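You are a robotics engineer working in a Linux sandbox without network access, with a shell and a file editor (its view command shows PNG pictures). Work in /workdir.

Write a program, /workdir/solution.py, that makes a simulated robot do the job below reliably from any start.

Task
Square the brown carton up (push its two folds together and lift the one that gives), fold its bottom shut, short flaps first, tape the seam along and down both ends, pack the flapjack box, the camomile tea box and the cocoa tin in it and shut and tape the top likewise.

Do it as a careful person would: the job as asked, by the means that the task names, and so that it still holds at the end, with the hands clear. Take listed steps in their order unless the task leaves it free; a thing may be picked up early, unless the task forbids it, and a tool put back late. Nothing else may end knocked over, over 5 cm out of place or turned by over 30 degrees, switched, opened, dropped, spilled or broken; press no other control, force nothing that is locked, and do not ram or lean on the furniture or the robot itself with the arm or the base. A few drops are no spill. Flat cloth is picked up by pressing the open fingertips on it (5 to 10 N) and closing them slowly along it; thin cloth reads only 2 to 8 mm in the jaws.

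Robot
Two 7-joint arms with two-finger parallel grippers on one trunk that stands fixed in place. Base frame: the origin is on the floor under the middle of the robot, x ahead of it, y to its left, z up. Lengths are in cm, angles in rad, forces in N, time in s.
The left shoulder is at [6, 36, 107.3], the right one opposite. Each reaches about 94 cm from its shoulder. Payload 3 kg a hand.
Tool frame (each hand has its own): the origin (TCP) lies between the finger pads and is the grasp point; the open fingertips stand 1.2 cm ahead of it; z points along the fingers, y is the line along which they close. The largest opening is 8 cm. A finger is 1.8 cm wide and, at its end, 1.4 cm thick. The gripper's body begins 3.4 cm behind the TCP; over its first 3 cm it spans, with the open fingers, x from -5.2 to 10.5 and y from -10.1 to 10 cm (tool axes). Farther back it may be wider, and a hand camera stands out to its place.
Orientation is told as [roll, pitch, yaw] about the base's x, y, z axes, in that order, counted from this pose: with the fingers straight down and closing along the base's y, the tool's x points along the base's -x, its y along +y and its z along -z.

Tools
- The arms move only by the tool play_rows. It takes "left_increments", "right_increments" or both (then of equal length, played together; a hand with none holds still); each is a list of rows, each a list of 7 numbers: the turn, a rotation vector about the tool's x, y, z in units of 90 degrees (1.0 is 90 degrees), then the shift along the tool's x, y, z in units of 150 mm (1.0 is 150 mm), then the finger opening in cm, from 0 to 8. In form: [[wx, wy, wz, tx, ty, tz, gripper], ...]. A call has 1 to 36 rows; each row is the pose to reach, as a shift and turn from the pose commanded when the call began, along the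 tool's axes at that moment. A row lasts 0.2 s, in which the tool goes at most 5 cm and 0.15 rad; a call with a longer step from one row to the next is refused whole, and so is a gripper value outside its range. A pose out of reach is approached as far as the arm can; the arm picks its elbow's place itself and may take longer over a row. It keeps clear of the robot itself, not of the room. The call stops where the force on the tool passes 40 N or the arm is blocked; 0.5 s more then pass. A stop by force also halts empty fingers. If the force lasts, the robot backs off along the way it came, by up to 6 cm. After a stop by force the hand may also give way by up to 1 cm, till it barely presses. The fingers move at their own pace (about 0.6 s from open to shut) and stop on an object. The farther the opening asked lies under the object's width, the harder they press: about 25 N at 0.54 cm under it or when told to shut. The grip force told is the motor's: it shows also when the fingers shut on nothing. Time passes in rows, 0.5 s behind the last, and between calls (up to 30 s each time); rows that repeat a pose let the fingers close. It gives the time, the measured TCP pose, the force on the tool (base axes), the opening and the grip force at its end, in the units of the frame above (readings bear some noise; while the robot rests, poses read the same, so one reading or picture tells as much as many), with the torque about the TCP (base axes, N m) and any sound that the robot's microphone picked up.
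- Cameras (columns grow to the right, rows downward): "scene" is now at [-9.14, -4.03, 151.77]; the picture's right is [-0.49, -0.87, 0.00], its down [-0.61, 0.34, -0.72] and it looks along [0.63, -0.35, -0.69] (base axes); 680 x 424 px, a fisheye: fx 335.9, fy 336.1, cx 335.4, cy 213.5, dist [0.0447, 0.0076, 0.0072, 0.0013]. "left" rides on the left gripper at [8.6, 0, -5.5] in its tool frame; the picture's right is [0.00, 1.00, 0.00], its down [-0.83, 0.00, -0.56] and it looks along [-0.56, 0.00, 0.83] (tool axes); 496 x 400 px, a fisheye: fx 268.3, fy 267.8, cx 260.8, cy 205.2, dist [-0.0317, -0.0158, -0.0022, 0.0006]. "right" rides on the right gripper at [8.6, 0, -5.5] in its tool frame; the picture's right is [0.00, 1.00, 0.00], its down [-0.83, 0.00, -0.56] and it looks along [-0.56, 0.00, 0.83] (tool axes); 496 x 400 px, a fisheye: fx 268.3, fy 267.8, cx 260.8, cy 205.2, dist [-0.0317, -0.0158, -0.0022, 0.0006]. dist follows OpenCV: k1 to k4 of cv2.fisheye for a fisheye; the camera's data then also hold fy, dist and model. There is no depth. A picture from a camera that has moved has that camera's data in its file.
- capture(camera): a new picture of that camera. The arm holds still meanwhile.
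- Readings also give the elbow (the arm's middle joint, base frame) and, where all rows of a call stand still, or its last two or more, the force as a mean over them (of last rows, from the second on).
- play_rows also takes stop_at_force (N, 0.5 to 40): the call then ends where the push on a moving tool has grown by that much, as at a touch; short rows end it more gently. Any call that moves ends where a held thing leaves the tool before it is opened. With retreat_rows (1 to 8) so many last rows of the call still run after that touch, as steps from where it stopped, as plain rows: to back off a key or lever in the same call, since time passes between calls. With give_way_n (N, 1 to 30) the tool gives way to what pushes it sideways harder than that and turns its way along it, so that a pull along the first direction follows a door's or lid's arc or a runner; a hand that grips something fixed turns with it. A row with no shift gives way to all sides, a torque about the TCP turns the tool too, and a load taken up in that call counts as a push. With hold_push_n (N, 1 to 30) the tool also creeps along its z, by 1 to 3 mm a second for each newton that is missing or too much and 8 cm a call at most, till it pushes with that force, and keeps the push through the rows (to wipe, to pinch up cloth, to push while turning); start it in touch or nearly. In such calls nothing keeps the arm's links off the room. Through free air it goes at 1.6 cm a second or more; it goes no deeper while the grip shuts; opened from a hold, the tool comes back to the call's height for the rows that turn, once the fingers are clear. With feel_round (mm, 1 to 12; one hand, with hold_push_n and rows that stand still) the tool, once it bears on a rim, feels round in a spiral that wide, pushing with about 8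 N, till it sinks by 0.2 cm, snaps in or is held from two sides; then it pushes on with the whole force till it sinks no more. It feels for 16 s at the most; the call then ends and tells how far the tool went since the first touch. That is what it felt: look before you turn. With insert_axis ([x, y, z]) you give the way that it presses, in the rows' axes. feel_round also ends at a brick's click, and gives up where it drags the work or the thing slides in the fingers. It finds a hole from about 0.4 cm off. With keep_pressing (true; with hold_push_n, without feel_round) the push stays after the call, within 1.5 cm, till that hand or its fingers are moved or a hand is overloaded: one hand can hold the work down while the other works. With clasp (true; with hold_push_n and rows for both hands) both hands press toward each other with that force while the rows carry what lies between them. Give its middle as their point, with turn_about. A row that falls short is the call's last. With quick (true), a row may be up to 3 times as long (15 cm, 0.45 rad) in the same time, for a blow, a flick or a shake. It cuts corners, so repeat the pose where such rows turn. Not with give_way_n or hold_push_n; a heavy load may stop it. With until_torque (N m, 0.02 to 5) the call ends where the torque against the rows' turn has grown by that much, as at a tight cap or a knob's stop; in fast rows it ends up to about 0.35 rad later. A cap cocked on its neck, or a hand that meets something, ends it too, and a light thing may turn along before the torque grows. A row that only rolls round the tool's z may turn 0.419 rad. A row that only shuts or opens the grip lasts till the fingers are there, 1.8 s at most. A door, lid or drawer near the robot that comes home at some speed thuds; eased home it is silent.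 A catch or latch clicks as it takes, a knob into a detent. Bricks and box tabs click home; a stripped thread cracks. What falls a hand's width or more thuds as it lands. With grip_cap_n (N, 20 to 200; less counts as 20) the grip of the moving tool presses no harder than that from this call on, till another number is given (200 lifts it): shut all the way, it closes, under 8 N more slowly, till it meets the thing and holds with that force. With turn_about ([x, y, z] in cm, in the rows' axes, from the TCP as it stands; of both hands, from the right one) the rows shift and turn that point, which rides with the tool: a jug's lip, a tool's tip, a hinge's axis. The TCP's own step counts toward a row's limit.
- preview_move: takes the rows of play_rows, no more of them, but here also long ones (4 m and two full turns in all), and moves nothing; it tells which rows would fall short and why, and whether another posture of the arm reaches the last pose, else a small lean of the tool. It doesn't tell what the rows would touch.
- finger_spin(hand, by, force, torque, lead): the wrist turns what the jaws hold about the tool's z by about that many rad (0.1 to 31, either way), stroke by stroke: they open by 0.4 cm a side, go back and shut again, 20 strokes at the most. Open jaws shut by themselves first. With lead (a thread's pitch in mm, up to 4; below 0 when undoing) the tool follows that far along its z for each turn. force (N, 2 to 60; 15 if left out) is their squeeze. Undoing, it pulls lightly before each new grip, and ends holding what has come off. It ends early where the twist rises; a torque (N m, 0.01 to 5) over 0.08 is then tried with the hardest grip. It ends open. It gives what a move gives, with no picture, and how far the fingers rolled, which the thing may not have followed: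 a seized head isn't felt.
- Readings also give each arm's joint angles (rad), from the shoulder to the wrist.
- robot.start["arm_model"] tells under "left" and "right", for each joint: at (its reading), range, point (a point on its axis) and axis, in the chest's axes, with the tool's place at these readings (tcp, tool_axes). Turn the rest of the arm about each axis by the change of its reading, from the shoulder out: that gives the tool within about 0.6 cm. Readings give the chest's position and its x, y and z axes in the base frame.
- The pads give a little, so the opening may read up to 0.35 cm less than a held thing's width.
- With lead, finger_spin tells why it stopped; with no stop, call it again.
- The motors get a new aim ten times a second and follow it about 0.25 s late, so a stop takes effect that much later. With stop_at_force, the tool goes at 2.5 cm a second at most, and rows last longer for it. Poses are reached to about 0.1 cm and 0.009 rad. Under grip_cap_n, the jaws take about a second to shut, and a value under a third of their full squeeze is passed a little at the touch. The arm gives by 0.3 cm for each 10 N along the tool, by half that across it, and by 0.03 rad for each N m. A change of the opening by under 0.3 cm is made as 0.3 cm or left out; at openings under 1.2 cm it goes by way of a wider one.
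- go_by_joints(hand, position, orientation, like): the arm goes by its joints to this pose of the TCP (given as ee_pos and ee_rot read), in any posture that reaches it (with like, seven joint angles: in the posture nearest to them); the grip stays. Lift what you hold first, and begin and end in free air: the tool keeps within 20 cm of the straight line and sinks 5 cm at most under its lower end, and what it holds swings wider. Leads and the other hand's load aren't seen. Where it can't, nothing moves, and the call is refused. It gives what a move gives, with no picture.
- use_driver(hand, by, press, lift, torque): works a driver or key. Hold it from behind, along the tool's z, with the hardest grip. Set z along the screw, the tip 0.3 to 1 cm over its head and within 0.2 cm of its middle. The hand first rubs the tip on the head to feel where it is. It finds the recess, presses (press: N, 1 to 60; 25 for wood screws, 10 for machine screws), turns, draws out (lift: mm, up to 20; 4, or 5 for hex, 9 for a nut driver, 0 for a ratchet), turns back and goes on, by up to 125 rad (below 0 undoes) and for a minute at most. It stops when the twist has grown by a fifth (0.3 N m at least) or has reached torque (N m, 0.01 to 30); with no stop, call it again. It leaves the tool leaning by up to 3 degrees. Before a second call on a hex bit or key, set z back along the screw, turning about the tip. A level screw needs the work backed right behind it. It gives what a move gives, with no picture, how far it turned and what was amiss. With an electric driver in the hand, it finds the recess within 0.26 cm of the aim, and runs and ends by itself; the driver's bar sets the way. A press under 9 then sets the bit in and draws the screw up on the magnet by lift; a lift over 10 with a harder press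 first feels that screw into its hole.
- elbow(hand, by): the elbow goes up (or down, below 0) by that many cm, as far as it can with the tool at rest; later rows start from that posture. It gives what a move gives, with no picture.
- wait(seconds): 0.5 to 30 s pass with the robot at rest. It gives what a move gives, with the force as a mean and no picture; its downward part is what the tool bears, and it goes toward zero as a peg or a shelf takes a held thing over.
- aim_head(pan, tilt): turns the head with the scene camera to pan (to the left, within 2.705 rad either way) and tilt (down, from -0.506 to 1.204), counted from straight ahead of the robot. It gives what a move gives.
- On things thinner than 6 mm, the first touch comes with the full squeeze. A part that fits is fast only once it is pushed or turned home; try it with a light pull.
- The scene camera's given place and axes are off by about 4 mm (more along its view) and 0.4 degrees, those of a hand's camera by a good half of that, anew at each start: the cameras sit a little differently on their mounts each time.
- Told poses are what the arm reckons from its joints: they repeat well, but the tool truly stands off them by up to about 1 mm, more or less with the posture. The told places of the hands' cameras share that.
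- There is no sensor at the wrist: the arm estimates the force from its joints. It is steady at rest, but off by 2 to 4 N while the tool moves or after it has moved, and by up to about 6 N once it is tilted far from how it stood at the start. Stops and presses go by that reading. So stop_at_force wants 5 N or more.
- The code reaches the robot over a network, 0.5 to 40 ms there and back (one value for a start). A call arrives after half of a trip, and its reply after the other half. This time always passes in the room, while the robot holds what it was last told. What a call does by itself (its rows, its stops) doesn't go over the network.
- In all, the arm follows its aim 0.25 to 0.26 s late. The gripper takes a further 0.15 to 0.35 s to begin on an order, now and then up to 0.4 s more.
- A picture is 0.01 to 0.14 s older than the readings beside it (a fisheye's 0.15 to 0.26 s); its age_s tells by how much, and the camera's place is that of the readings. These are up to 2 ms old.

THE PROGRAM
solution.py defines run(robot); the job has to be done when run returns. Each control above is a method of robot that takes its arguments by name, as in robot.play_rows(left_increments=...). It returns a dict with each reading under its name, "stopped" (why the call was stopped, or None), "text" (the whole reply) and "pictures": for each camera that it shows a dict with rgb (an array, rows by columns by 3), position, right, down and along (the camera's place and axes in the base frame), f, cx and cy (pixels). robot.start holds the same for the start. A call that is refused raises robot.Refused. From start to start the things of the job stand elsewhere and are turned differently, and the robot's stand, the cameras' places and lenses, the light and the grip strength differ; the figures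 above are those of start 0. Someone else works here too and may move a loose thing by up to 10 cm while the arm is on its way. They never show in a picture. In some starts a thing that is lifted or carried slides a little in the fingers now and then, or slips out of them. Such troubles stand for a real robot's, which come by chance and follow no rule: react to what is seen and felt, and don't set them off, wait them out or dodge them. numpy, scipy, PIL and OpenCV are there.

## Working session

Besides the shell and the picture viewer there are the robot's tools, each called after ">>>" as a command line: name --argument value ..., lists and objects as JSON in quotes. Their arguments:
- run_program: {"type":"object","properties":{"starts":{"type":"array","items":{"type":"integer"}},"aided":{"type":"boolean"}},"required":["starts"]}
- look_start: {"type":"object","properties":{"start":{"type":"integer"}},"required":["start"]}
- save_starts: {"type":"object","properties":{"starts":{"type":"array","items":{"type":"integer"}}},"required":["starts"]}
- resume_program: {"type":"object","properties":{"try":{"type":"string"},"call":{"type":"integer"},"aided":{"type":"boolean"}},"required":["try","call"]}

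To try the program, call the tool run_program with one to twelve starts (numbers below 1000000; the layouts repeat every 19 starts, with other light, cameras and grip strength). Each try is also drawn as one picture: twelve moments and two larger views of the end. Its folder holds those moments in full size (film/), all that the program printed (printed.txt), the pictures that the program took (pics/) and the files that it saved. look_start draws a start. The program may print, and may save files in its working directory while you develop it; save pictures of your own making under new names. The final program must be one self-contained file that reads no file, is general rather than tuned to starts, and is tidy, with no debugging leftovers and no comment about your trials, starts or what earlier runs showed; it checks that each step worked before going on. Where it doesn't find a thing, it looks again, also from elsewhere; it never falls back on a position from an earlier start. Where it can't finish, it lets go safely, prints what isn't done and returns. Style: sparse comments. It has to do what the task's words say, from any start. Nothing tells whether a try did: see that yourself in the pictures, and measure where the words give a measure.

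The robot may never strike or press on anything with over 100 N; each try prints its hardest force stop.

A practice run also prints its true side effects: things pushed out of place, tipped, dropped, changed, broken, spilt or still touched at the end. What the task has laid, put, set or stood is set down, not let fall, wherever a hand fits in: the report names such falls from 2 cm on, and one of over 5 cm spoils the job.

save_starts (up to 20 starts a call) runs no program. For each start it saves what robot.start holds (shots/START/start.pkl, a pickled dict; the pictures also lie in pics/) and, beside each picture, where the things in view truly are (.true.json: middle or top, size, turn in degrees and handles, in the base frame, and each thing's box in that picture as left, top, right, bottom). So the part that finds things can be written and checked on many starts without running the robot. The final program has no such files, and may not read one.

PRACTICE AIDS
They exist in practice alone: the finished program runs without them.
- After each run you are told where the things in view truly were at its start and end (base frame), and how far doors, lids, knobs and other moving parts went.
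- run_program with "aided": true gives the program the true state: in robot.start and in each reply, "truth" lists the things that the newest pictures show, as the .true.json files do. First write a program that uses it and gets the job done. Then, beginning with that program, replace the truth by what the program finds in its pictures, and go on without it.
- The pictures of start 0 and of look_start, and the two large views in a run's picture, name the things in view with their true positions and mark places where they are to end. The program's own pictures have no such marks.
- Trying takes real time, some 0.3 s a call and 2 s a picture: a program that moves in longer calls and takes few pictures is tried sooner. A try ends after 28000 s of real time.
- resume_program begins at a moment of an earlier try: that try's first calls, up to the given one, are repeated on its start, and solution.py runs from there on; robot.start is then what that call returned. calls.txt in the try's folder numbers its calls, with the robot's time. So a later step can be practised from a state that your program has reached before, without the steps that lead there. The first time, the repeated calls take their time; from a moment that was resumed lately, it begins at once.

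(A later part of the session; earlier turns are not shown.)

>>> run_program --starts '[135,136,137,138,139,140,141,142,143,144,145,146]'

```text
start 135: the program ran to its end; ended at 1008 s after 453 calls; force stops 0; side effects: none; picture: runs/107_start135/film.png
truly, at the start (base frame, cm): brown carton middle [68.2, -26.1, 74.2], turned -61.0 degrees; flapjack box middle [71.5, -3.9, 76.1], turned -164.0 degrees; brown carton inside top [63.8, -28.6, 81.8], turned -61.0 degrees; camomile tea box middle [80.5, 12.3, 76.4], turned -65.0 degrees; cocoa tin middle [67.8, 16.7, 76.8], turned 122.0 degrees; brown carton left bottom flap middle [58.6, -27.5, 74.8], turned to 0.0 degrees (shut 90.0, open 0.0); brown carton front bottom flap middle [60.0, -30.7, 74.2], turned to 0.0 degrees (shut 90.0, open 0.0); brown carton left wall middle [66.4, -23.1, 74.8], turned to 2.0 degrees (shut 90.0, open 0.0); brown carton back bottom flap middle [67.3, -43.8, 75.1], turned to 0.0 degrees (shut 90.0, open 0.0); brown carton left top flap middle [74.3, -18.7, 74.8], turned to 0.0 degrees (shut 90.0, open 0.0); brown carton back wall middle [75.5, -39.2, 75.1], turned to 178.0 degrees (shut 90.0, open 0.0); brown carton front top flap middle [76.3, -21.5, 74.2], turned to 0.0 degrees (shut 90.0, open 0.0)
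truly, at the end (base frame, cm): brown carton middle [59.3, -10.6, 79.7], turned 152.0 degrees; brown carton right top flap middle [56.1, -0.1, 84.9], turned to 89.9 degrees (shut 90.0, open 0.0); brown carton back top flap middle [64.1, -0.1, 85.3], turned to 90.2 degrees (shut 90.0, open 0.0); brown carton right wall middle [52.7, 1.6, 79.7], turned to 87.4 degrees (shut 90.0, open 0.0); brown carton back wall middle [65.9, 3.3, 79.7], turned to 92.6 degrees (shut 90.0, open 0.0); brown carton front top flap middle [61.1, -7.2, 85.3], turned to 90.2 degrees (shut 90.0, open 0.0); brown carton left top flap middle [69.0, -7.2, 84.9], turned to 89.9 degrees (shut 90.0, open 0.0)
truly, parts that move: brown carton left bottom flap turns from 90 (shut) to 0 (open) degrees: 0 at the start, 0 to 109.1 on the way, 89.7 at the end; brown carton front bottom flap turns from 90 (shut) to 0 (open) degrees: 0 at the start, -1.4 to 90.3 on the way, 90 at the end; brown carton left wall turns from 90 (shut) to 0 (open) degrees: 2 at the start, 2 to 90.1 on the way, 87.4 at the end; brown carton back bottom flap turns from 90 (shut) to 0 (open) degrees: 0 at the start, -5.4 to 90.3 on the way, 90 at the end; brown carton left top flap turns from 90 (shut) to 0 (open) degrees: 0 at the start, 0 to 111.8 on the way, 89.9 at the end; brown carton back wall turns from 90 (shut) to 0 (open) degrees: 178 at the start, 89.9 to 178 on the way, 92.6 at the end; brown carton front top flap turns from 90 (shut) to 0 (open) degrees: 0 at the start, -114.9 to 90.3 on the way, 90.2 at the end; brown carton back top flap turns from 90 (shut) to 0 (open) degrees: 0 at the start, -113.9 to 90.3 on the way, 90.2 at the end
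The carton is packed and taped.

start 136: the program ran to its end; ended at 1039 s after 468 calls; force stops 0; side effects: none; picture: runs/107_start136/film.png
truly, at the start (base frame, cm): brown carton middle [72.8, -25.9, 74.2], turned -74.0 degrees; flapjack box middle [68.9, 16.9, 76.1], turned 23.0 degrees; brown carton inside top [68.1, -27.3, 81.8], turned -74.0 degrees; camomile tea box middle [71.8, -5.4, 76.4], turned 74.0 degrees; cocoa tin middle [60.9, -2.8, 76.8], turned -109.0 degrees; brown carton back bottom flap middle [68.0, -42.9, 75.1], turned to 0.0 degrees (shut 90.0, open 0.0); brown carton front bottom flap middle [63.8, -28.5, 74.2], turned to 0.0 degrees (shut 90.0, open 0.0); brown carton left bottom flap middle [63.2, -25.0, 74.8], turned to 0.0 degrees (shut 90.0, open 0.0); brown carton back wall middle [77.0, -40.3, 75.1], turned to 178.0 degrees (shut 90.0, open 0.0); brown carton left wall middle [71.8, -22.5, 74.8], turned to 2.0 degrees (shut 90.0, open 0.0); brown carton back top flap middle [86.0, -37.7, 75.1], turned to 0.0 degrees (shut 90.0, open 0.0); red tape gun middle [70.9, -65.8, 76.9], turned 21.0 degrees; brown carton front top flap middle [81.8, -23.3, 74.2], turned to 0.0 degrees (shut 90.0, open 0.0); brown carton left top flap middle [80.5, -20.0, 74.8], turned to 0.0 degrees (shut 90.0, open 0.0)
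truly, at the end (base frame, cm): brown carton middle [58.9, -10.2, 79.7], turned 150.0 degrees; brown carton right top flap middle [56.1, 0.4, 84.9], turned to 89.9 degrees (shut 90.0, open 0.0); brown carton back top flap middle [64.0, 0.2, 85.3], turned to 90.2 degrees (shut 90.0, open 0.0); brown carton right wall middle [52.7, 2.2, 79.7], turned to 87.4 degrees (shut 90.0, open 0.0); brown carton back wall middle [65.9, 3.5, 79.7], turned to 92.6 degrees (shut 90.0, open 0.0); brown carton front top flap middle [60.8, -6.8, 85.3], turned to 90.2 degrees (shut 90.0, open 0.0); brown carton left top flap middle [68.8, -7.1, 84.9], turned to 89.9 degrees (shut 90.0, open 0.0); red tape gun middle [70.8, -65.8, 76.9], turned 22.0 degrees
truly, parts that move: brown carton back bottom flap turns from 90 (shut) to 0 (open) degrees: 0 at the start, -5.8 to 90.3 on the way, 90 at the end; brown carton front bottom flap turns from 90 (shut) to 0 (open) degrees: 0 at the start, -1.5 to 90.3 on the way, 90 at the end; brown carton left bottom flap turns from 90 (shut) to 0 (open) degrees: 0 at the start, 0 to 108.9 on the way, 89.7 at the end; brown carton back wall turns from 90 (shut) to 0 (open) degrees: 178 at the start, 88.5 to 178 on the way, 92.6 at the end; brown carton left wall turns from 90 (shut) to 0 (open) degrees: 2 at the start, 2 to 91.5 on the way, 87.4 at the end; brown carton back top flap turns from 90 (shut) to 0 (open) degrees: 0 at the start, -114.5 to 90.3 on the way, 90.2 at the end; brown carton front top flap turns from 90 (shut) to 0 (open) degrees: 0 at the start, -115.9 to 90.3 on the way, 90.2 at the end; brown carton left top flap turns from 90 (shut) to 0 (open) degrees: 0 at the start, 0 to 112.3 on the way, 89.9 at the end
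Trouble: the carton is not clasped
The carton is packed and taped.

start 137: the program ran to its end; ended at 980 s after 450 calls; force stops 0; side effects: none; picture: runs/107_start137/film.png
truly, at the start (base frame, cm): brown carton middle [70.1, -21.3, 74.2], turned -75.0 degrees; flapjack box middle [58.6, 4.1, 76.1], turned 122.0 degrees; brown carton inside top [65.3, -22.6, 81.8], turned -75.0 degrees; camomile tea box middle [78.7, 17.1, 76.4], turned 166.0 degrees; cocoa tin middle [69.6, 1.5, 76.8], turned 38.0 degrees; brown carton back bottom flap middle [64.9, -38.2, 75.1], turned to 0.0 degrees (shut 90.0, open 0.0); brown carton front bottom flap middle [61.1, -23.7, 74.2], turned to 0.0 degrees (shut 90.0, open 0.0); brown carton left bottom flap middle [60.5, -20.2, 74.8], turned to 0.0 degrees (shut 90.0, open 0.0); brown carton back wall middle [74.0, -35.8, 75.1], turned to 178.0 degrees (shut 90.0, open 0.0); brown carton left wall middle [69.2, -17.9, 74.8], turned to 2.0 degrees (shut 90.0, open 0.0); brown carton back top flap middle [83.1, -33.4, 75.1], turned to 0.0 degrees (shut 90.0, open 0.0); brown carton front top flap middle [79.2, -18.9, 74.2], turned to 0.0 degrees (shut 90.0, open 0.0); brown carton left top flap middle [77.9, -15.6, 74.8], turned to 0.0 degrees (shut 90.0, open 0.0); red tape gun middle [77.0, -60.3, 76.9], turned -7.0 degrees; carton leaflet middle [102.5, -24.6, 87.3], turned -97.0 degrees
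truly, at the end (base frame, cm): brown carton middle [58.2, -9.3, 79.7], turned 147.0 degrees; brown carton right top flap middle [56.0, 1.4, 84.9], turned to 89.9 degrees (shut 90.0, open 0.0); brown carton back top flap middle [64.1, 0.7, 85.3], turned to 90.3 degrees (shut 90.0, open 0.0); brown carton right wall middle [52.8, 3.4, 79.7], turned to 88.0 degrees (shut 90.0, open 0.0); brown carton back wall middle [66.1, 3.9, 79.7], turned to 92.0 degrees (shut 90.0, open 0.0); brown carton front top flap middle [60.3, -6.1, 85.3], turned to 90.3 degrees (shut 90.0, open 0.0); brown carton left top flap middle [68.3, -6.8, 84.9], turned to 89.9 degrees (shut 90.0, open 0.0); red tape gun middle [77.4, -60.2, 76.9], turned -7.0 degrees
truly, parts that move: brown carton back bottom flap turns from 90 (shut) to 0 (open) degrees: 0 at the start, -5.3 to 90.3 on the way, 90 at the end; brown carton front bottom flap turns from 90 (shut) to 0 (open) degrees: 0 at the start, -1.5 to 90.3 on the way, 90 at the end; brown carton left bottom flap turns from 90 (shut) to 0 (open) degrees: 0 at the start, 0 to 109 on the way, 89.7 at the end; brown carton back wall turns from 90 (shut) to 0 (open) degrees: 178 at the start, 88.7 to 178 on the way, 92 at the end; brown carton left wall turns from 90 (shut) to 0 (open) degrees: 2 at the start, 2 to 91.3 on the way, 88 at the end; brown carton back top flap turns from 90 (shut) to 0 (open) degrees: 0 at the start, -112.1 to 90.3 on the way, 90.3 at the end; brown carton front top flap turns from 90 (shut) to 0 (open) degrees: 0 at the start, -114.3 to 90.3 on the way, 90.3 at the end; brown carton left top flap turns from 90 (shut) to 0 (open) degrees: 0 at the start, 0 to 113.6 on the way, 89.9 at the end
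The carton is packed and taped.

start 138: the program ran to its end; ended at 1089 s after 517 calls; force stops 0; side effects: none; picture: runs/107_start138/film.png
truly, at the start (base frame, cm): brown carton middle [62.4, -8.4, 74.2], turned -82.0 degrees; flapjack box middle [80.8, 0.2, 76.1], turned 94.0 degrees; brown carton inside top [57.5, -9.1, 81.8], turned -82.0 degrees; camomile tea box middle [78.5, 18.8, 76.4], turned -138.0 degrees; cocoa tin middle [55.6, 9.0, 76.8], turned 161.0 degrees; brown carton back bottom flap middle [55.3, -24.6, 75.1], turned to 0.0 degrees (shut 90.0, open 0.0); brown carton back wall middle [64.6, -23.2, 75.1], turned to 178.0 degrees (shut 90.0, open 0.0); brown carton front bottom flap middle [53.1, -9.7, 74.2], turned to 0.0 degrees (shut 90.0, open 0.0); brown carton left bottom flap middle [53.0, -6.2, 74.8], turned to 0.0 degrees (shut 90.0, open 0.0); brown carton back top flap middle [73.9, -21.8, 75.1], turned to 0.0 degrees (shut 90.0, open 0.0); brown carton left wall middle [61.9, -4.9, 74.8], turned to 2.0 degrees (shut 90.0, open 0.0)
truly, at the end (base frame, cm): brown carton middle [59.2, -10.0, 79.7], turned 152.0 degrees; brown carton right top flap middle [56.0, 0.5, 84.9], turned to 89.9 degrees (shut 90.0, open 0.0); brown carton back top flap middle [64.0, 0.5, 85.3], turned to 90.2 degrees (shut 90.0, open 0.0); brown carton right wall middle [52.6, 2.1, 79.7], turned to 87.6 degrees (shut 90.0, open 0.0); brown carton back wall middle [65.8, 3.9, 79.7], turned to 92.4 degrees (shut 90.0, open 0.0); brown carton front top flap middle [61.0, -6.6, 85.3], turned to 90.2 degrees (shut 90.0, open 0.0); red tape gun middle [70.0, -61.9, 76.9], turned 2.0 degrees; brown carton left top flap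 middle [68.9, -6.6, 84.9], turned to 89.9 degrees (shut 90.0, open 0.0)
truly, parts that move: brown carton back bottom flap turns from 90 (shut) to 0 (open) degrees: 0 at the start, -4.6 to 90.3 on the way, 90 at the end; brown carton back wall turns from 90 (shut) to 0 (open) degrees: 178 at the start, 89.1 to 178 on the way, 92.4 at the end; brown carton front bottom flap turns from 90 (shut) to 0 (open) degrees: 0 at the start, -1.6 to 90.3 on the way, 90 at the end; brown carton left bottom flap turns from 90 (shut) to 0 (open) degrees: 0 at the start, 0 to 110.3 on the way, 89.7 at the end; brown carton back top flap turns from 90 (shut) to 0 (open) degrees: 0 at the start, -112.3 to 90.3 on the way, 90.2 at the end; brown carton left wall turns from 90 (shut) to 0 (open) degrees: 2 at the start, 2 to 90.9 on the way, 87.6 at the end; brown carton left top flap turns from 90 (shut) to 0 (open) degrees: 0 at the start, 0 to 110.3 on the way, 89.9 at the end; brown carton front top flap turns from 90 (shut) to 0 (open) degrees: 0 at the start, -114.9 to 90.3 on the way, 90.2 at the end
Trouble: a thing slipped out of the left hand
Trouble: a thing slipped out of the left hand
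The carton is packed and taped.

start 139: the program ran to its end; ended at 972 s after 453 calls; force stops 0; side effects: none; picture: runs/107_start139/film.png
truly, at the start (base frame, cm): flapjack box middle [79.0, 13.9, 76.1], turned -83.0 degrees; brown carton inside top [70.6, -10.2, 81.8], turned -122.0 degrees; camomile tea box middle [92.0, 15.0, 76.4], turned -123.0 degrees; cocoa tin middle [60.7, 12.8, 76.8], turned 177.0 degrees; brown carton back bottom flap middle [58.8, -20.5, 75.1], turned to 0.0 degrees (shut 90.0, open 0.0); brown carton right bottom flap middle [57.3, -23.7, 74.4], turned to -0.0 degrees (shut 90.0, open 0.0); brown carton back wall middle [66.8, -25.5, 75.1], turned to 178.0 degrees (shut 90.0, open 0.0); brown carton front bottom flap middle [66.8, -7.8, 74.2], turned to 0.0 degrees (shut 90.0, open 0.0); brown carton left bottom flap middle [69.0, -5.1, 74.8], turned to 0.0 degrees (shut 90.0, open 0.0); brown carton back top flap middle [74.7, -30.5, 75.1], turned to 0.0 degrees (shut 90.0, open 0.0); brown carton left wall middle [76.6, -9.9, 74.8], turned to 2.0 degrees (shut 90.0, open 0.0)
truly, at the end (base frame, cm): brown carton middle [58.8, -10.4, 79.7], turned 151.0 degrees; brown carton right top flap middle [55.7, 0.2, 84.9], turned to 89.9 degrees (shut 90.0, open 0.0); brown carton back top flap middle [63.7, 0.1, 85.3], turned to 90.2 degrees (shut 90.0, open 0.0); brown carton right wall middle [52.3, 1.9, 79.7], turned to 87.4 degrees (shut 90.0, open 0.0); brown carton back wall middle [65.5, 3.4, 79.7], turned to 92.6 degrees (shut 90.0, open 0.0); brown carton front top flap middle [60.6, -7.0, 85.3], turned to 90.2 degrees (shut 90.0, open 0.0); brown carton left top flap middle [68.5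, -7.2, 84.9], turned to 89.9 degrees (shut 90.0, open 0.0); red tape gun middle [84.4, -45.3, 76.9], turned 12.0 degrees
truly, parts that move: brown carton back bottom flap turns from 90 (shut) to 0 (open) degrees: 0 at the start, -5.3 to 90.3 on the way, 90 at the end; brown carton right bottom flap turns from 90 (shut) to 0 (open) degrees: -0 at the start, -0 to 110.1 on the way, 89.8 at the end; brown carton back wall turns from 90 (shut) to 0 (open) degrees: 178 at the start, 89.4 to 178 on the way, 92.6 at the end; brown carton front bottom flap turns from 90 (shut) to 0 (open) degrees: 0 at the start, -1.8 to 90.3 on the way, 90 at the end; brown carton left bottom flap turns from 90 (shut) to 0 (open) degrees: 0 at the start, 0 to 116.5 on the way, 89.7 at the end; brown carton back top flap turns from 90 (shut) to 0 (open) degrees: 0 at the start, -114.6 to 90.3 on the way, 90.2 at the end; brown carton left wall turns from 90 (shut) to 0 (open) degrees: 2 at the start, 2 to 90.6 on the way, 87.4 at the end; brown carton left top flap turns from 90 (shut) to 0 (open) degrees: 0 at the start, 0 to 111 on the way, 89.9 at the end
The carton is packed and taped.

start 140: the program ran to its end; ended at 989 s after 452 calls; force stops 0; side effects: none; picture: runs/107_start140/film.png
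truly, at the start (base frame, cm): flapjack box middle [62.6, 9.3, 76.1], turned 64.0 degrees; brown carton inside top [69.1, -18.2, 81.8], turned -111.0 degrees; camomile tea box middle [77.1, 1.4, 76.4], turned 166.0 degrees; cocoa tin middle [51.3, 10.5, 76.8], turned 155.0 degrees; brown carton right bottom flap middle [58.7, -33.9, 74.4], turned to -0.0 degrees (shut 90.0, open 0.0); brown carton back bottom flap middle [59.6, -30.5, 75.1], turned to 0.0 degrees (shut 90.0, open 0.0); brown carton back wall middle [68.3, -33.9, 75.1], turned to 178.0 degrees (shut 90.0, open 0.0); brown carton back top flap middle [77.1, -37.3, 75.1], turned to 0.0 degrees (shut 90.0, open 0.0); brown carton left bottom flap middle [66.6, -13.4, 74.8], turned to 0.0 degrees (shut 90.0, open 0.0); red tape gun middle [77.7, -53.4, 76.9], turned 12.0 degrees; brown carton front bottom flap middle [65.0, -16.6, 74.2], turned to 0.0 degrees (shut 90.0, open 0.0); brown carton left wall middle [75.0, -16.7, 74.8], turned to 2.0 degrees (shut 90.0, open 0.0); brown carton front top flap middle [82.5, -23.4, 74.2], turned to 0.0 degrees (shut 90.0, open 0.0); brown carton left top flap middle [83.4, -19.9, 74.8], turned to 0.0 degrees (shut 90.0, open 0.0)
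truly, at the end (base frame, cm): brown carton middle [58.4, -9.5, 79.7], turned 149.0 degrees; brown carton right top flap middle [55.8, 1.2, 84.9], turned to 89.9 degrees (shut 90.0, open 0.0); brown carton back top flap middle [63.7, 0.8, 85.3], turned to 90.2 degrees (shut 90.0, open 0.0); brown carton right wall middle [52.4, 3.0, 79.7], turned to 87.4 degrees (shut 90.0, open 0.0); brown carton back wall middle [65.7, 4.1, 79.7], turned to 92.6 degrees (shut 90.0, open 0.0); brown carton front top flap middle [60.4, -6.2, 85.3], turned to 90.2 degrees (shut 90.0, open 0.0); brown carton left top flap middle [68.3, -6.6, 84.9], turned to 89.9 degrees (shut 90.0, open 0.0); red tape gun middle [78.0, -53.2, 76.9], turned 13.0 degrees
truly, parts that move: brown carton right bottom flap turns from 90 (shut) to 0 (open) degrees: -0 at the start, -0 to 115.2 on the way, 89.8 at the end; brown carton back bottom flap turns from 90 (shut) to 0 (open) degrees: 0 at the start, -5.2 to 90.3 on the way, 90 at the end; brown carton back wall turns from 90 (shut) to 0 (open) degrees: 178 at the start, 88.8 to 178 on the way, 92.6 at the end; brown carton back top flap turns from 90 (shut) to 0 (open) degrees: 0 at the start, -112.3 to 90.3 on the way, 90.2 at the end; brown carton left bottom flap turns from 90 (shut) to 0 (open) degrees: 0 at the start, 0 to 111.9 on the way, 89.7 at the end; brown carton front bottom flap turns from 90 (shut) to 0 (open) degrees: 0 at the start, -1.4 to 90.3 on the way, 90 at the end; brown carton left wall turns from 90 (shut) to 0 (open) degrees: 2 at the start, 2 to 91.2 on the way, 87.4 at the end; brown carton front top flap turns from 90 (shut) to 0 (open) degrees: 0 at the start, -114.5 to 90.3 on the way, 90.2 at the end
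The carton is packed and taped.

start 141: the program ran to its end; ended at 1007 s after 468 calls; force stops 0; side effects: none; picture: runs/107_start141/film.png
truly, at the start (base frame, cm): brown carton middle [62.4, -13.0, 74.2], turned -86.0 degrees; flapjack box middle [73.8, 20.5, 76.1], turned -177.0 degrees; brown carton inside top [57.5, -13.4, 81.8], turned -86.0 degrees; camomile tea box middle [82.0, 0.7, 76.4], turned 142.0 degrees; cocoa tin middle [67.7, 6.4, 76.8], turned -36.0 degrees; brown carton back bottom flap middle [54.0, -28.6, 75.1], turned to 0.0 degrees (shut 90.0, open 0.0); brown carton back wall middle [63.4, -28.0, 75.1], turned to 178.0 degrees (shut 90.0, open 0.0); brown carton front bottom flap middle [53.1, -13.7, 74.2], turned to 0.0 degrees (shut 90.0, open 0.0); brown carton left bottom flap middle [53.2, -10.1, 74.8], turned to 0.0 degrees (shut 90.0, open 0.0); brown carton back top flap middle [72.8, -27.4, 75.1], turned to 0.0 degrees (shut 90.0, open 0.0); brown carton left wall middle [62.2, -9.5, 74.8], turned to 2.0 degrees (shut 90.0, open 0.0); brown carton front top flap middle [71.8, -12.4, 74.2], turned to 0.0 degrees (shut 90.0, open 0.0); brown carton left top flap middle [71.2, -8.9, 74.8], turned to 0.0 degrees (shut 90.0, open 0.0)
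truly, at the end (base frame, cm): brown carton middle [58.3, -9.8, 79.7], turned 149.0 degrees; brown carton right top flap middle [55.7, 0.9, 84.9], turned to 89.9 degrees (shut 90.0, open 0.0); brown carton back top flap middle [63.7, 0.4, 85.3], turned to 90.3 degrees (shut 90.0, open 0.0); brown carton right wall middle [52.4, 2.7, 79.7], turned to 87.5 degrees (shut 90.0, open 0.0); brown carton back wall middle [65.7, 3.7, 79.7], turned to 92.5 degrees (shut 90.0, open 0.0); brown carton front top flap middle [60.2, -6.5, 85.3], turned to 90.2 degrees (shut 90.0, open 0.0); brown carton left top flap middle [68.2, -7.0, 84.9], turned to 89.9 degrees (shut 90.0, open 0.0); red tape gun middle [79.0, -55.8, 76.9], turned 8.0 degrees
truly, parts that move: brown carton back bottom flap turns from 90 (shut) to 0 (open) degrees: 0 at the start, -5.6 to 90.3 on the way, 90 at the end; brown carton back wall turns from 90 (shut) to 0 (open) degrees: 178 at the start, 88.8 to 178 on the way, 92.5 at the end; brown carton front bottom flap turns from 90 (shut) to 0 (open) degrees: 0 at the start, -1.1 to 90.3 on the way, 90 at the end; brown carton left bottom flap turns from 90 (shut) to 0 (open) degrees: 0 at the start, 0 to 108.9 on the way, 89.7 at the end; brown carton back top flap turns from 90 (shut) to 0 (open) degrees: 0 at the start, -113.1 to 90.3 on the way, 90.3 at the end; brown carton left wall turns from 90 (shut) to 0 (open) degrees: 2 at the start, 2 to 91.2 on the way, 87.5 at the end; brown carton front top flap turns from 90 (shut) to 0 (open) degrees: 0 at the start, -114.8 to 90.3 on the way, 90.2 at the end; brown carton left top flap turns from 90 (shut) to 0 (open) degrees: 0 at the start, 0 to 112.4 on the way, 89.9 at the end
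Trouble: the left hand missed its hold
The carton is packed and taped.

start 142: the program ran to its end; ended at 993 s after 456 calls; force stops 0; side effects: none; picture: runs/107_start142/film.png
truly, at the start (base frame, cm): brown carton middle [62.1, -14.0, 74.2], turned -63.0 degrees; flapjack box middle [66.4, 19.0, 76.1], turned -92.0 degrees; brown carton inside top [57.7, -16.2, 81.8], turned -63.0 degrees; camomile tea box middle [84.0, 7.3, 76.4], turned -19.0 degrees; cocoa tin middle [60.7, 6.6, 76.8], turned -69.0 degrees; brown carton back bottom flap middle [60.5, -31.6, 75.1], turned to 0.0 degrees (shut 90.0, open 0.0); brown carton back wall middle [68.9, -27.3, 75.1], turned to 178.0 degrees (shut 90.0, open 0.0); brown carton front bottom flap middle [53.8, -18.2, 74.2], turned to 0.0 degrees (shut 90.0, open 0.0); brown carton left bottom flap middle [52.5, -14.9, 74.8], turned to 0.0 degrees (shut 90.0, open 0.0); brown carton back top flap middle [77.3, -23.1, 75.1], turned to 0.0 degrees (shut 90.0, open 0.0); brown carton left wall middle [60.5, -10.8, 74.8], turned to 2.0 degrees (shut 90.0, open 0.0); brown carton front top flap middle [70.5, -9.7, 74.2], turned to 0.0 degrees (shut 90.0, open 0.0); brown carton left top flap middle [68.6, -6.8, 74.8], turned to 0.0 degrees (shut 90.0, open 0.0); red tape gun middle [81.3, -53.6, 76.9], turned 1.0 degrees
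truly, at the end (base frame, cm): brown carton middle [58.9, -9.5, 79.7], turned 145.0 degrees; brown carton right top flap middle [57.1, 1.4, 84.9], turned to 89.9 degrees (shut 90.0, open 0.0); brown carton back top flap middle [65.0, 0.3, 85.3], turned to 90.2 degrees (shut 90.0, open 0.0); brown carton right wall middle [53.9, 3.4, 79.7], turned to 87.4 degrees (shut 90.0, open 0.0); brown carton back wall middle [67.2, 3.4, 79.7], turned to 92.6 degrees (shut 90.0, open 0.0); brown carton front top flap middle [61.1, -6.4, 85.3], turned to 90.2 degrees (shut 90.0, open 0.0); brown carton left top flap middle [69.0, -7.4, 84.9], turned to 89.9 degrees (shut 90.0, open 0.0); red tape gun middle [81.3, -53.6, 76.9], turned 2.0 degrees
truly, parts that move: brown carton back bottom flap turns from 90 (shut) to 0 (open) degrees: 0 at the start, -5.9 to 90.3 on the way, 90 at the end; brown carton back wall turns from 90 (shut) to 0 (open) degrees: 178 at the start, 89 to 178 on the way, 92.6 at the end; brown carton front bottom flap turns from 90 (shut) to 0 (open) degrees: 0 at the start, -1.6 to 90.3 on the way, 90 at the end; brown carton left bottom flap turns from 90 (shut) to 0 (open) degrees: 0 at the start, 0 to 108.9 on the way, 89.7 at the end; brown carton back top flap turns from 90 (shut) to 0 (open) degrees: 0 at the start, -113.3 to 90.3 on the way, 90.2 at the end; brown carton left wall turns from 90 (shut) to 0 (open) degrees: 2 at the start, 2 to 91 on the way, 87.4 at the end; brown carton front top flap turns from 90 (shut) to 0 (open) degrees: 0 at the start, -115.1 to 90.3 on the way, 90.2 at the end; brown carton left top flap turns from 90 (shut) to 0 (open) degrees: 0 at the start, 0 to 111.3 on the way, 89.9 at the end
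Trouble: something is in the way of the left hand
The carton is packed and taped.

start 143: the program ran to its end; ended at 2019 s after 1106 calls; force stops 0; side effects: none; picture: runs/107_start143/film.png
truly, at the start (base frame, cm): brown carton middle [65.6, -16.6, 74.2], turned -49.0 degrees; flapjack box middle [65.9, 16.4, 76.1], turned -119.0 degrees; brown carton inside top [61.9, -19.9, 81.8], turned -49.0 degrees; camomile tea box middle [84.3, 19.2, 76.4], turned 94.0 degrees; cocoa tin middle [54.3, 3.8, 76.8], turned -53.0 degrees; brown carton back bottom flap middle [68.3, -34.1, 75.1], turned to 0.0 degrees (shut 90.0, open 0.0); brown carton front bottom flap middle [58.5, -22.7, 74.2], turned to 0.0 degrees (shut 90.0, open 0.0); brown carton left bottom flap middle [56.5, -19.8, 74.8], turned to 0.0 degrees (shut 90.0, open 0.0); brown carton back wall middle [75.4, -28.0, 75.1], turned to 178.0 degrees (shut 90.0, open 0.0); brown carton left wall middle [63.3, -14.0, 74.8], turned to 2.0 degrees (shut 90.0, open 0.0); red tape gun middle [70.5, -53.4, 76.9], turned 2.0 degrees; brown carton back top flap middle [82.5, -21.8, 75.1], turned to 0.0 degrees (shut 90.0, open 0.0); brown carton left top flap middle [70.2, -8.1, 74.8], turned to 0.0 degrees (shut 90.0, open 0.0); brown carton front top flap middle [72.7, -10.5, 74.2], turned to 0.0 degrees (shut 90.0, open 0.0)
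truly, at the end (base frame, cm): brown carton middle [58.5, -10.0, 79.7], turned 152.0 degrees; flapjack box middle [65.5, 32.9, 76.1], turned -89.0 degrees; brown carton inside top [62.1, -3.3, 74.8], turned 152.0 degrees; camomile tea box middle [75.1, 32.8, 76.4], turned 90.0 degrees; cocoa tin middle [64.7, 28.4, 81.0], turned -66.0 degrees; brown carton back top flap middle [66.6, 6.6, 87.4], turned to -56.3 degrees (shut 90.0, open 0.0); brown carton right top flap middle [51.9, 2.2, 88.7], turned to 0.0 degrees (shut 90.0, open 0.0); brown carton back wall middle [65.1, 3.8, 79.7], turned to 92.6 degrees (shut 90.0, open 0.0); brown carton front top flap middle [57.0, -12.9, 87.3], turned to -57.8 degrees (shut 90.0, open 0.0); brown carton right wall middle [52.0, 2.2, 79.7], turned to 87.4 degrees (shut 90.0, open 0.0); red tape gun middle [70.4, -53.1, 76.9], turned 3.0 degrees; brown carton right bottom flap middle [55.4, 0.5, 74.6], turned to 89.9 degrees (shut 90.0, open 0.0); brown carton back bottom flap middle [63.3, 0.5, 74.2], turned to 90.1 degrees (shut 90.0, open 0.0); brown carton left top flap middle [71.7, -8.4, 88.7], turned to -0.0 degrees (shut 90.0, open 0.0)
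truly, parts that move: brown carton back bottom flap turns from 90 (shut) to 0 (open) degrees: 0 at the start, -5.5 to 90.3 on the way, 90.1 at the end; brown carton front bottom flap turns from 90 (shut) to 0 (open) degrees: 0 at the start, -1.6 to 90.3 on the way, 90.2 at the end; brown carton left bottom flap turns from 90 (shut) to 0 (open) degrees: 0 at the start, 0 to 109.7 on the way, 89.9 at the end; brown carton back wall turns from 90 (shut) to 0 (open) degrees: 178 at the start, 89.8 to 178 on the way, 92.6 at the end; brown carton left wall turns from 90 (shut) to 0 (open) degrees: 2 at the start, 2 to 90.2 on the way, 87.4 at the end; brown carton back top flap turns from 90 (shut) to 0 (open) degrees: 0 at the start, -112 to 2.5 on the way, -56.3 at the end; brown carton left top flap turns from 90 (shut) to 0 (open) degrees: 0 at the start, 0 to 0 on the way, -0 at the end; brown carton front top flap turns from 90 (shut) to 0 (open) degrees: 0 at the start, -115.5 to 1.9 on the way, -57.8 at the end
Trouble: a thing slipped out of the left hand
Trouble: something is in the way of the left hand
Trouble: something is in the way of the left hand
Trouble: something is in the way of the left hand
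Trouble: something is in the way of the left hand
Trouble: something is in the way of the left hand
Trouble: the cocoa tin is not in the carton
Trouble: something is in the way of the left hand
Trouble: something is in the way of the left hand
Trouble: something is in the way of the left hand
Trouble: something is in the way of the left hand
Trouble: something is in the way of the left hand
Trouble: something is in the way of the left hand
Trouble: the cocoa tin is not in the carton
Trouble: something is in the way of the left hand
Trouble: something is in the way of the left hand
Trouble: something is in the way of the left hand
Trouble: something is in the way of the left hand
Trouble: something is in the way of the left hand
Trouble: something is in the way of the left hand
Trouble: the cocoa tin is not in the carton
Trouble: something is in the way of the left hand
Trouble: something is in the way of the left hand
Trouble: something is in the way of the left hand
Trouble: something is in the way of the left hand
Trouble: something is in the way of the left hand
Trouble: something is in the way of the left hand
Trouble: the cocoa tin is not in the carton
Trouble: something is in the way of the left hand
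Trouble: something is in the way of the left hand
Trouble: something is in the way of the left hand
Trouble: something is in the way of the left hand
Trouble: something is in the way of the left hand
Trouble: something is in the way of the left hand
Trouble: the cocoa tin is not in the carton
Trouble: something is in the way of the left hand
Trouble: something is in the way of the left hand
Trouble: something is in the way of the left hand
Trouble: something is in the way of the left hand
Trouble: something is in the way of the left hand
Trouble: something is in the way of the left hand
Trouble: the cocoa tin is not in the carton
Not done: pack the three things; raise the top flaps; shut and tape the top; put the tape gun back

start 144: the program ran to its end; ended at 984 s after 451 calls; force stops 0; side effects: none; picture: runs/107_start144/film.png
truly, at the start (base frame, cm): brown carton middle [71.4, -21.0, 74.2], turned -87.0 degrees; flapjack box middle [63.8, 0.1, 76.1], turned 18.0 degrees; brown carton inside top [66.5, -21.3, 81.8], turned -87.0 degrees; camomile tea box middle [66.4, 20.3, 76.4], turned -8.0 degrees; cocoa tin middle [81.1, -2.2, 76.8], turned 77.0 degrees; brown carton back bottom flap middle [62.8, -36.4, 75.1], turned to 0.0 degrees (shut 90.0, open 0.0); brown carton front bottom flap middle [62.1, -21.5, 74.2], turned to 0.0 degrees (shut 90.0, open 0.0); brown carton left bottom flap middle [62.3, -18.0, 74.8], turned to 0.0 degrees (shut 90.0, open 0.0); brown carton back wall middle [72.1, -36.0, 75.1], turned to 178.0 degrees (shut 90.0, open 0.0); brown carton left wall middle [71.3, -17.5, 74.8], turned to 2.0 degrees (shut 90.0, open 0.0); brown carton back top flap middle [81.5, -35.6, 75.1], turned to 0.0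 degrees (shut 90.0, open 0.0); brown carton front top flap middle [80.8, -20.6, 74.2], turned to 0.0 degrees (shut 90.0, open 0.0); brown carton left top flap middle [80.2, -17.1, 74.8], turned to 0.0 degrees (shut 90.0, open 0.0)
truly, at the end (base frame, cm): brown carton middle [58.4, -9.5, 79.7], turned 152.0 degrees; brown carton right top flap middle [55.4, 1.1, 84.9], turned to 89.9 degrees (shut 90.0, open 0.0); brown carton back top flap middle [63.3, 1.0, 85.3], turned to 90.2 degrees (shut 90.0, open 0.0); brown carton back wall middle [65.2, 4.3, 79.7], turned to 92.6 degrees (shut 90.0, open 0.0); brown carton right wall middle [52.0, 2.8, 79.7], turned to 87.4 degrees (shut 90.0, open 0.0); brown carton front top flap middle [60.2, -6.1, 85.3], turned to 90.2 degrees (shut 90.0, open 0.0); brown carton left top flap middle [68.2, -6.2, 84.9], turned to 89.9 degrees (shut 90.0, open 0.0); red tape gun middle [82.3, -57.3, 76.9], turned 34.0 degrees
truly, parts that move: brown carton back bottom flap turns from 90 (shut) to 0 (open) degrees: 0 at the start, -5 to 90.3 on the way, 90 at the end; brown carton front bottom flap turns from 90 (shut) to 0 (open) degrees: 0 at the start, -1.5 to 90.3 on the way, 90 at the end; brown carton left bottom flap turns from 90 (shut) to 0 (open) degrees: 0 at the start, 0 to 111.1 on the way, 89.7 at the end; brown carton back wall turns from 90 (shut) to 0 (open) degrees: 178 at the start, 88.5 to 178 on the way, 92.6 at the end; brown carton left wall turns from 90 (shut) to 0 (open) degrees: 2 at the start, 2 to 91.5 on the way, 87.4 at the end; brown carton back top flap turns from 90 (shut) to 0 (open) degrees: 0 at the start, -113.6 to 90.3 on the way, 90.2 at the end; brown carton front top flap turns from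 90 (shut) to 0 (open) degrees: 0 at the start, -117.1 to 90.3 on the way, 90.2 at the end; brown carton left top flap turns from 90 (shut) to 0 (open) degrees: 0 at the start, 0 to 111.4 on the way, 89.9 at the end
The carton is packed and taped.

start 145: the program ran to its end; ended at 1015 s after 470 calls; force stops 1, the hardest at 40 N; side effects: none; picture: runs/107_start145/film.png
truly, at the start (base frame, cm): brown carton middle [70.3, -23.4, 74.2], turned -65.0 degrees; flapjack box middle [79.1, 17.5, 76.1], turned 79.0 degrees; brown carton inside top [65.8, -25.5, 81.8], turned -65.0 degrees; camomile tea box middle [83.0, -2.9, 76.4], turned 4.0 degrees; cocoa tin middle [60.0, 7.1, 76.8], turned 84.0 degrees; brown carton left bottom flap middle [60.7, -24.1, 74.8], turned to 0.0 degrees (shut 90.0, open 0.0); brown carton front bottom flap middle [61.8, -27.4, 74.2], turned to 0.0 degrees (shut 90.0, open 0.0); brown carton back bottom flap middle [68.2, -41.0, 75.1], turned to 0.0 degrees (shut 90.0, open 0.0); brown carton left wall middle [68.8, -20.3, 74.8], turned to 2.0 degrees (shut 90.0, open 0.0); brown carton back wall middle [76.6, -37.0, 75.1], turned to 178.0 degrees (shut 90.0, open 0.0); brown carton left top flap middle [76.9, -16.4, 74.8], turned to 0.0 degrees (shut 90.0, open 0.0); brown carton front top flap middle [78.8, -19.5, 74.2], turned to 0.0 degrees (shut 90.0, open 0.0)
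truly, at the end (base frame, cm): brown carton middle [59.1, -9.9, 79.7], turned 147.0 degrees; brown carton right top flap middle [56.8, 0.9, 84.9], turned to 89.9 degrees (shut 90.0, open 0.0); brown carton back top flap middle [64.7, 0.2, 85.3], turned to 90.2 degrees (shut 90.0, open 0.0); brown carton right wall middle [53.5, 2.8, 79.7], turned to 87.5 degrees (shut 90.0, open 0.0); brown carton back wall middle [66.8, 3.4, 79.7], turned to 92.5 degrees (shut 90.0, open 0.0); brown carton front top flap middle [61.1, -6.6, 85.3], turned to 90.2 degrees (shut 90.0, open 0.0); brown carton left top flap middle [69.1, -7.3, 84.9], turned to 89.9 degrees (shut 90.0, open 0.0); red tape gun middle [78.7, -55.5, 76.9], turned -1.0 degrees
truly, parts that move: brown carton left bottom flap turns from 90 (shut) to 0 (open) degrees: 0 at the start, 0 to 108.8 on the way, 89.7 at the end; brown carton front bottom flap turns from 90 (shut) to 0 (open) degrees: 0 at the start, -1.5 to 90.3 on the way, 90 at the end; brown carton back bottom flap turns from 90 (shut) to 0 (open) degrees: 0 at the start, -5.8 to 90.3 on the way, 90 at the end; brown carton left wall turns from 90 (shut) to 0 (open) degrees: 2 at the start, 2 to 91 on the way, 87.5 at the end; brown carton back wall turns from 90 (shut) to 0 (open) degrees: 178 at the start, 89 to 178 on the way, 92.5 at the end; brown carton left top flap turns from 90 (shut) to 0 (open) degrees: 0 at the start, 0 to 111.8 on the way, 89.9 at the end; brown carton front top flap turns from 90 (shut) to 0 (open) degrees: 0 at the start, -114.8 to 90.3 on the way, 90.2 at the end; brown carton back top flap turns from 90 (shut) to 0 (open) degrees: 0 at the start, -113.2 to 90.3 on the way, 90.2 at the end
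Trouble: stopped in row 2 (right hand): the force on the tool passed its limit at 40 N (the readings are from after the stop); the commanded pose is now the measured one
The carton is packed and taped.

start 146: the program ran to its end; ended at 1174 s after 560 calls; force stops 0; side effects: none; picture: runs/107_start146/film.png
truly, at the start (base frame, cm): brown carton middle [69.9, -29.0, 74.2], turned -114.0 degrees; flapjack box middle [72.1, 4.7, 76.1], turned 23.0 degrees; brown carton inside top [65.4, -27.0, 81.8], turned -114.0 degrees; camomile tea box middle [86.3, -1.0, 76.4], turned 114.0 degrees; cocoa tin middle [59.4, -2.5, 76.8], turned 23.0 degrees; brown carton back bottom flap middle [55.3, -38.9, 75.1], turned to 0.0 degrees (shut 90.0, open 0.0); brown carton back wall middle [63.9, -42.7, 75.1], turned to 178.0 degrees (shut 90.0, open 0.0); brown carton front bottom flap middle [61.3, -25.2, 74.2], turned to 0.0 degrees (shut 90.0, open 0.0); brown carton back top flap middle [72.5, -46.5, 75.1], turned to 0.0 degrees (shut 90.0, open 0.0); brown carton left bottom flap middle [63.1, -22.2, 74.8], turned to 0.0 degrees (shut 90.0, open 0.0); brown carton left wall middle [71.3, -25.8, 74.8], turned to 2.0 degrees (shut 90.0, open 0.0); brown carton front top flap middle [78.5, -32.8, 74.2], turned to 0.0 degrees (shut 90.0, open 0.0); brown carton left top flap middle [79.6, -29.4, 74.8], turned to 0.0 degrees (shut 90.0, open 0.0)
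truly, at the end (base frame, cm): brown carton middle [58.8, -9.2, 79.7], turned 148.0 degrees; brown carton right top flap middle [56.4, 1.6, 84.9], turned to 89.9 degrees (shut 90.0, open 0.0); brown carton back top flap middle [64.4, 1.0, 85.3], turned to 90.2 degrees (shut 90.0, open 0.0); brown carton right wall middle [53.1, 3.5, 79.7], turned to 87.4 degrees (shut 90.0, open 0.0); brown carton back wall middle [66.4, 4.2, 79.7], turned to 92.6 degrees (shut 90.0, open 0.0); brown carton front top flap middle [60.8, -5.9, 85.3], turned to 90.2 degrees (shut 90.0, open 0.0); brown carton left top flap middle [68.8, -6.5, 84.9], turned to 89.9 degrees (shut 90.0, open 0.0)
truly, parts that move: brown carton back bottom flap turns from 90 (shut) to 0 (open) degrees: 0 at the start, -4.8 to 90.3 on the way, 90 at the end; brown carton back wall turns from 90 (shut) to 0 (open) degrees: 178 at the start, 89 to 178 on the way, 92.6 at the end; brown carton front bottom flap turns from 90 (shut) to 0 (open) degrees: 0 at the start, -1.5 to 90.3 on the way, 90 at the end; brown carton back top flap turns from 90 (shut) to 0 (open) degrees: 0 at the start, -115.9 to 90.3 on the way, 90.2 at the end; brown carton left bottom flap turns from 90 (shut) to 0 (open) degrees: 0 at the start, 0 to 107.9 on the way, 89.7 at the end; brown carton left wall turns from 90 (shut) to 0 (open) degrees: 2 at the start, 2 to 91 on the way, 87.4 at the end; brown carton front top flap turns from 90 (shut) to 0 (open) degrees: 0 at the start, -114.4 to 90.3 on the way, 90.2 at the end; brown carton left top flap turns from 90 (shut) to 0 (open) degrees: 0 at the start, 0 to 113.9 on the way, 89.9 at the end
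Trouble: a thing slipped out of the left hand
Trouble: a thing slipped out of the left hand
Trouble: a thing slipped out of the right hand
Trouble: a thing slipped out of the right hand
The carton is packed and taped.
```

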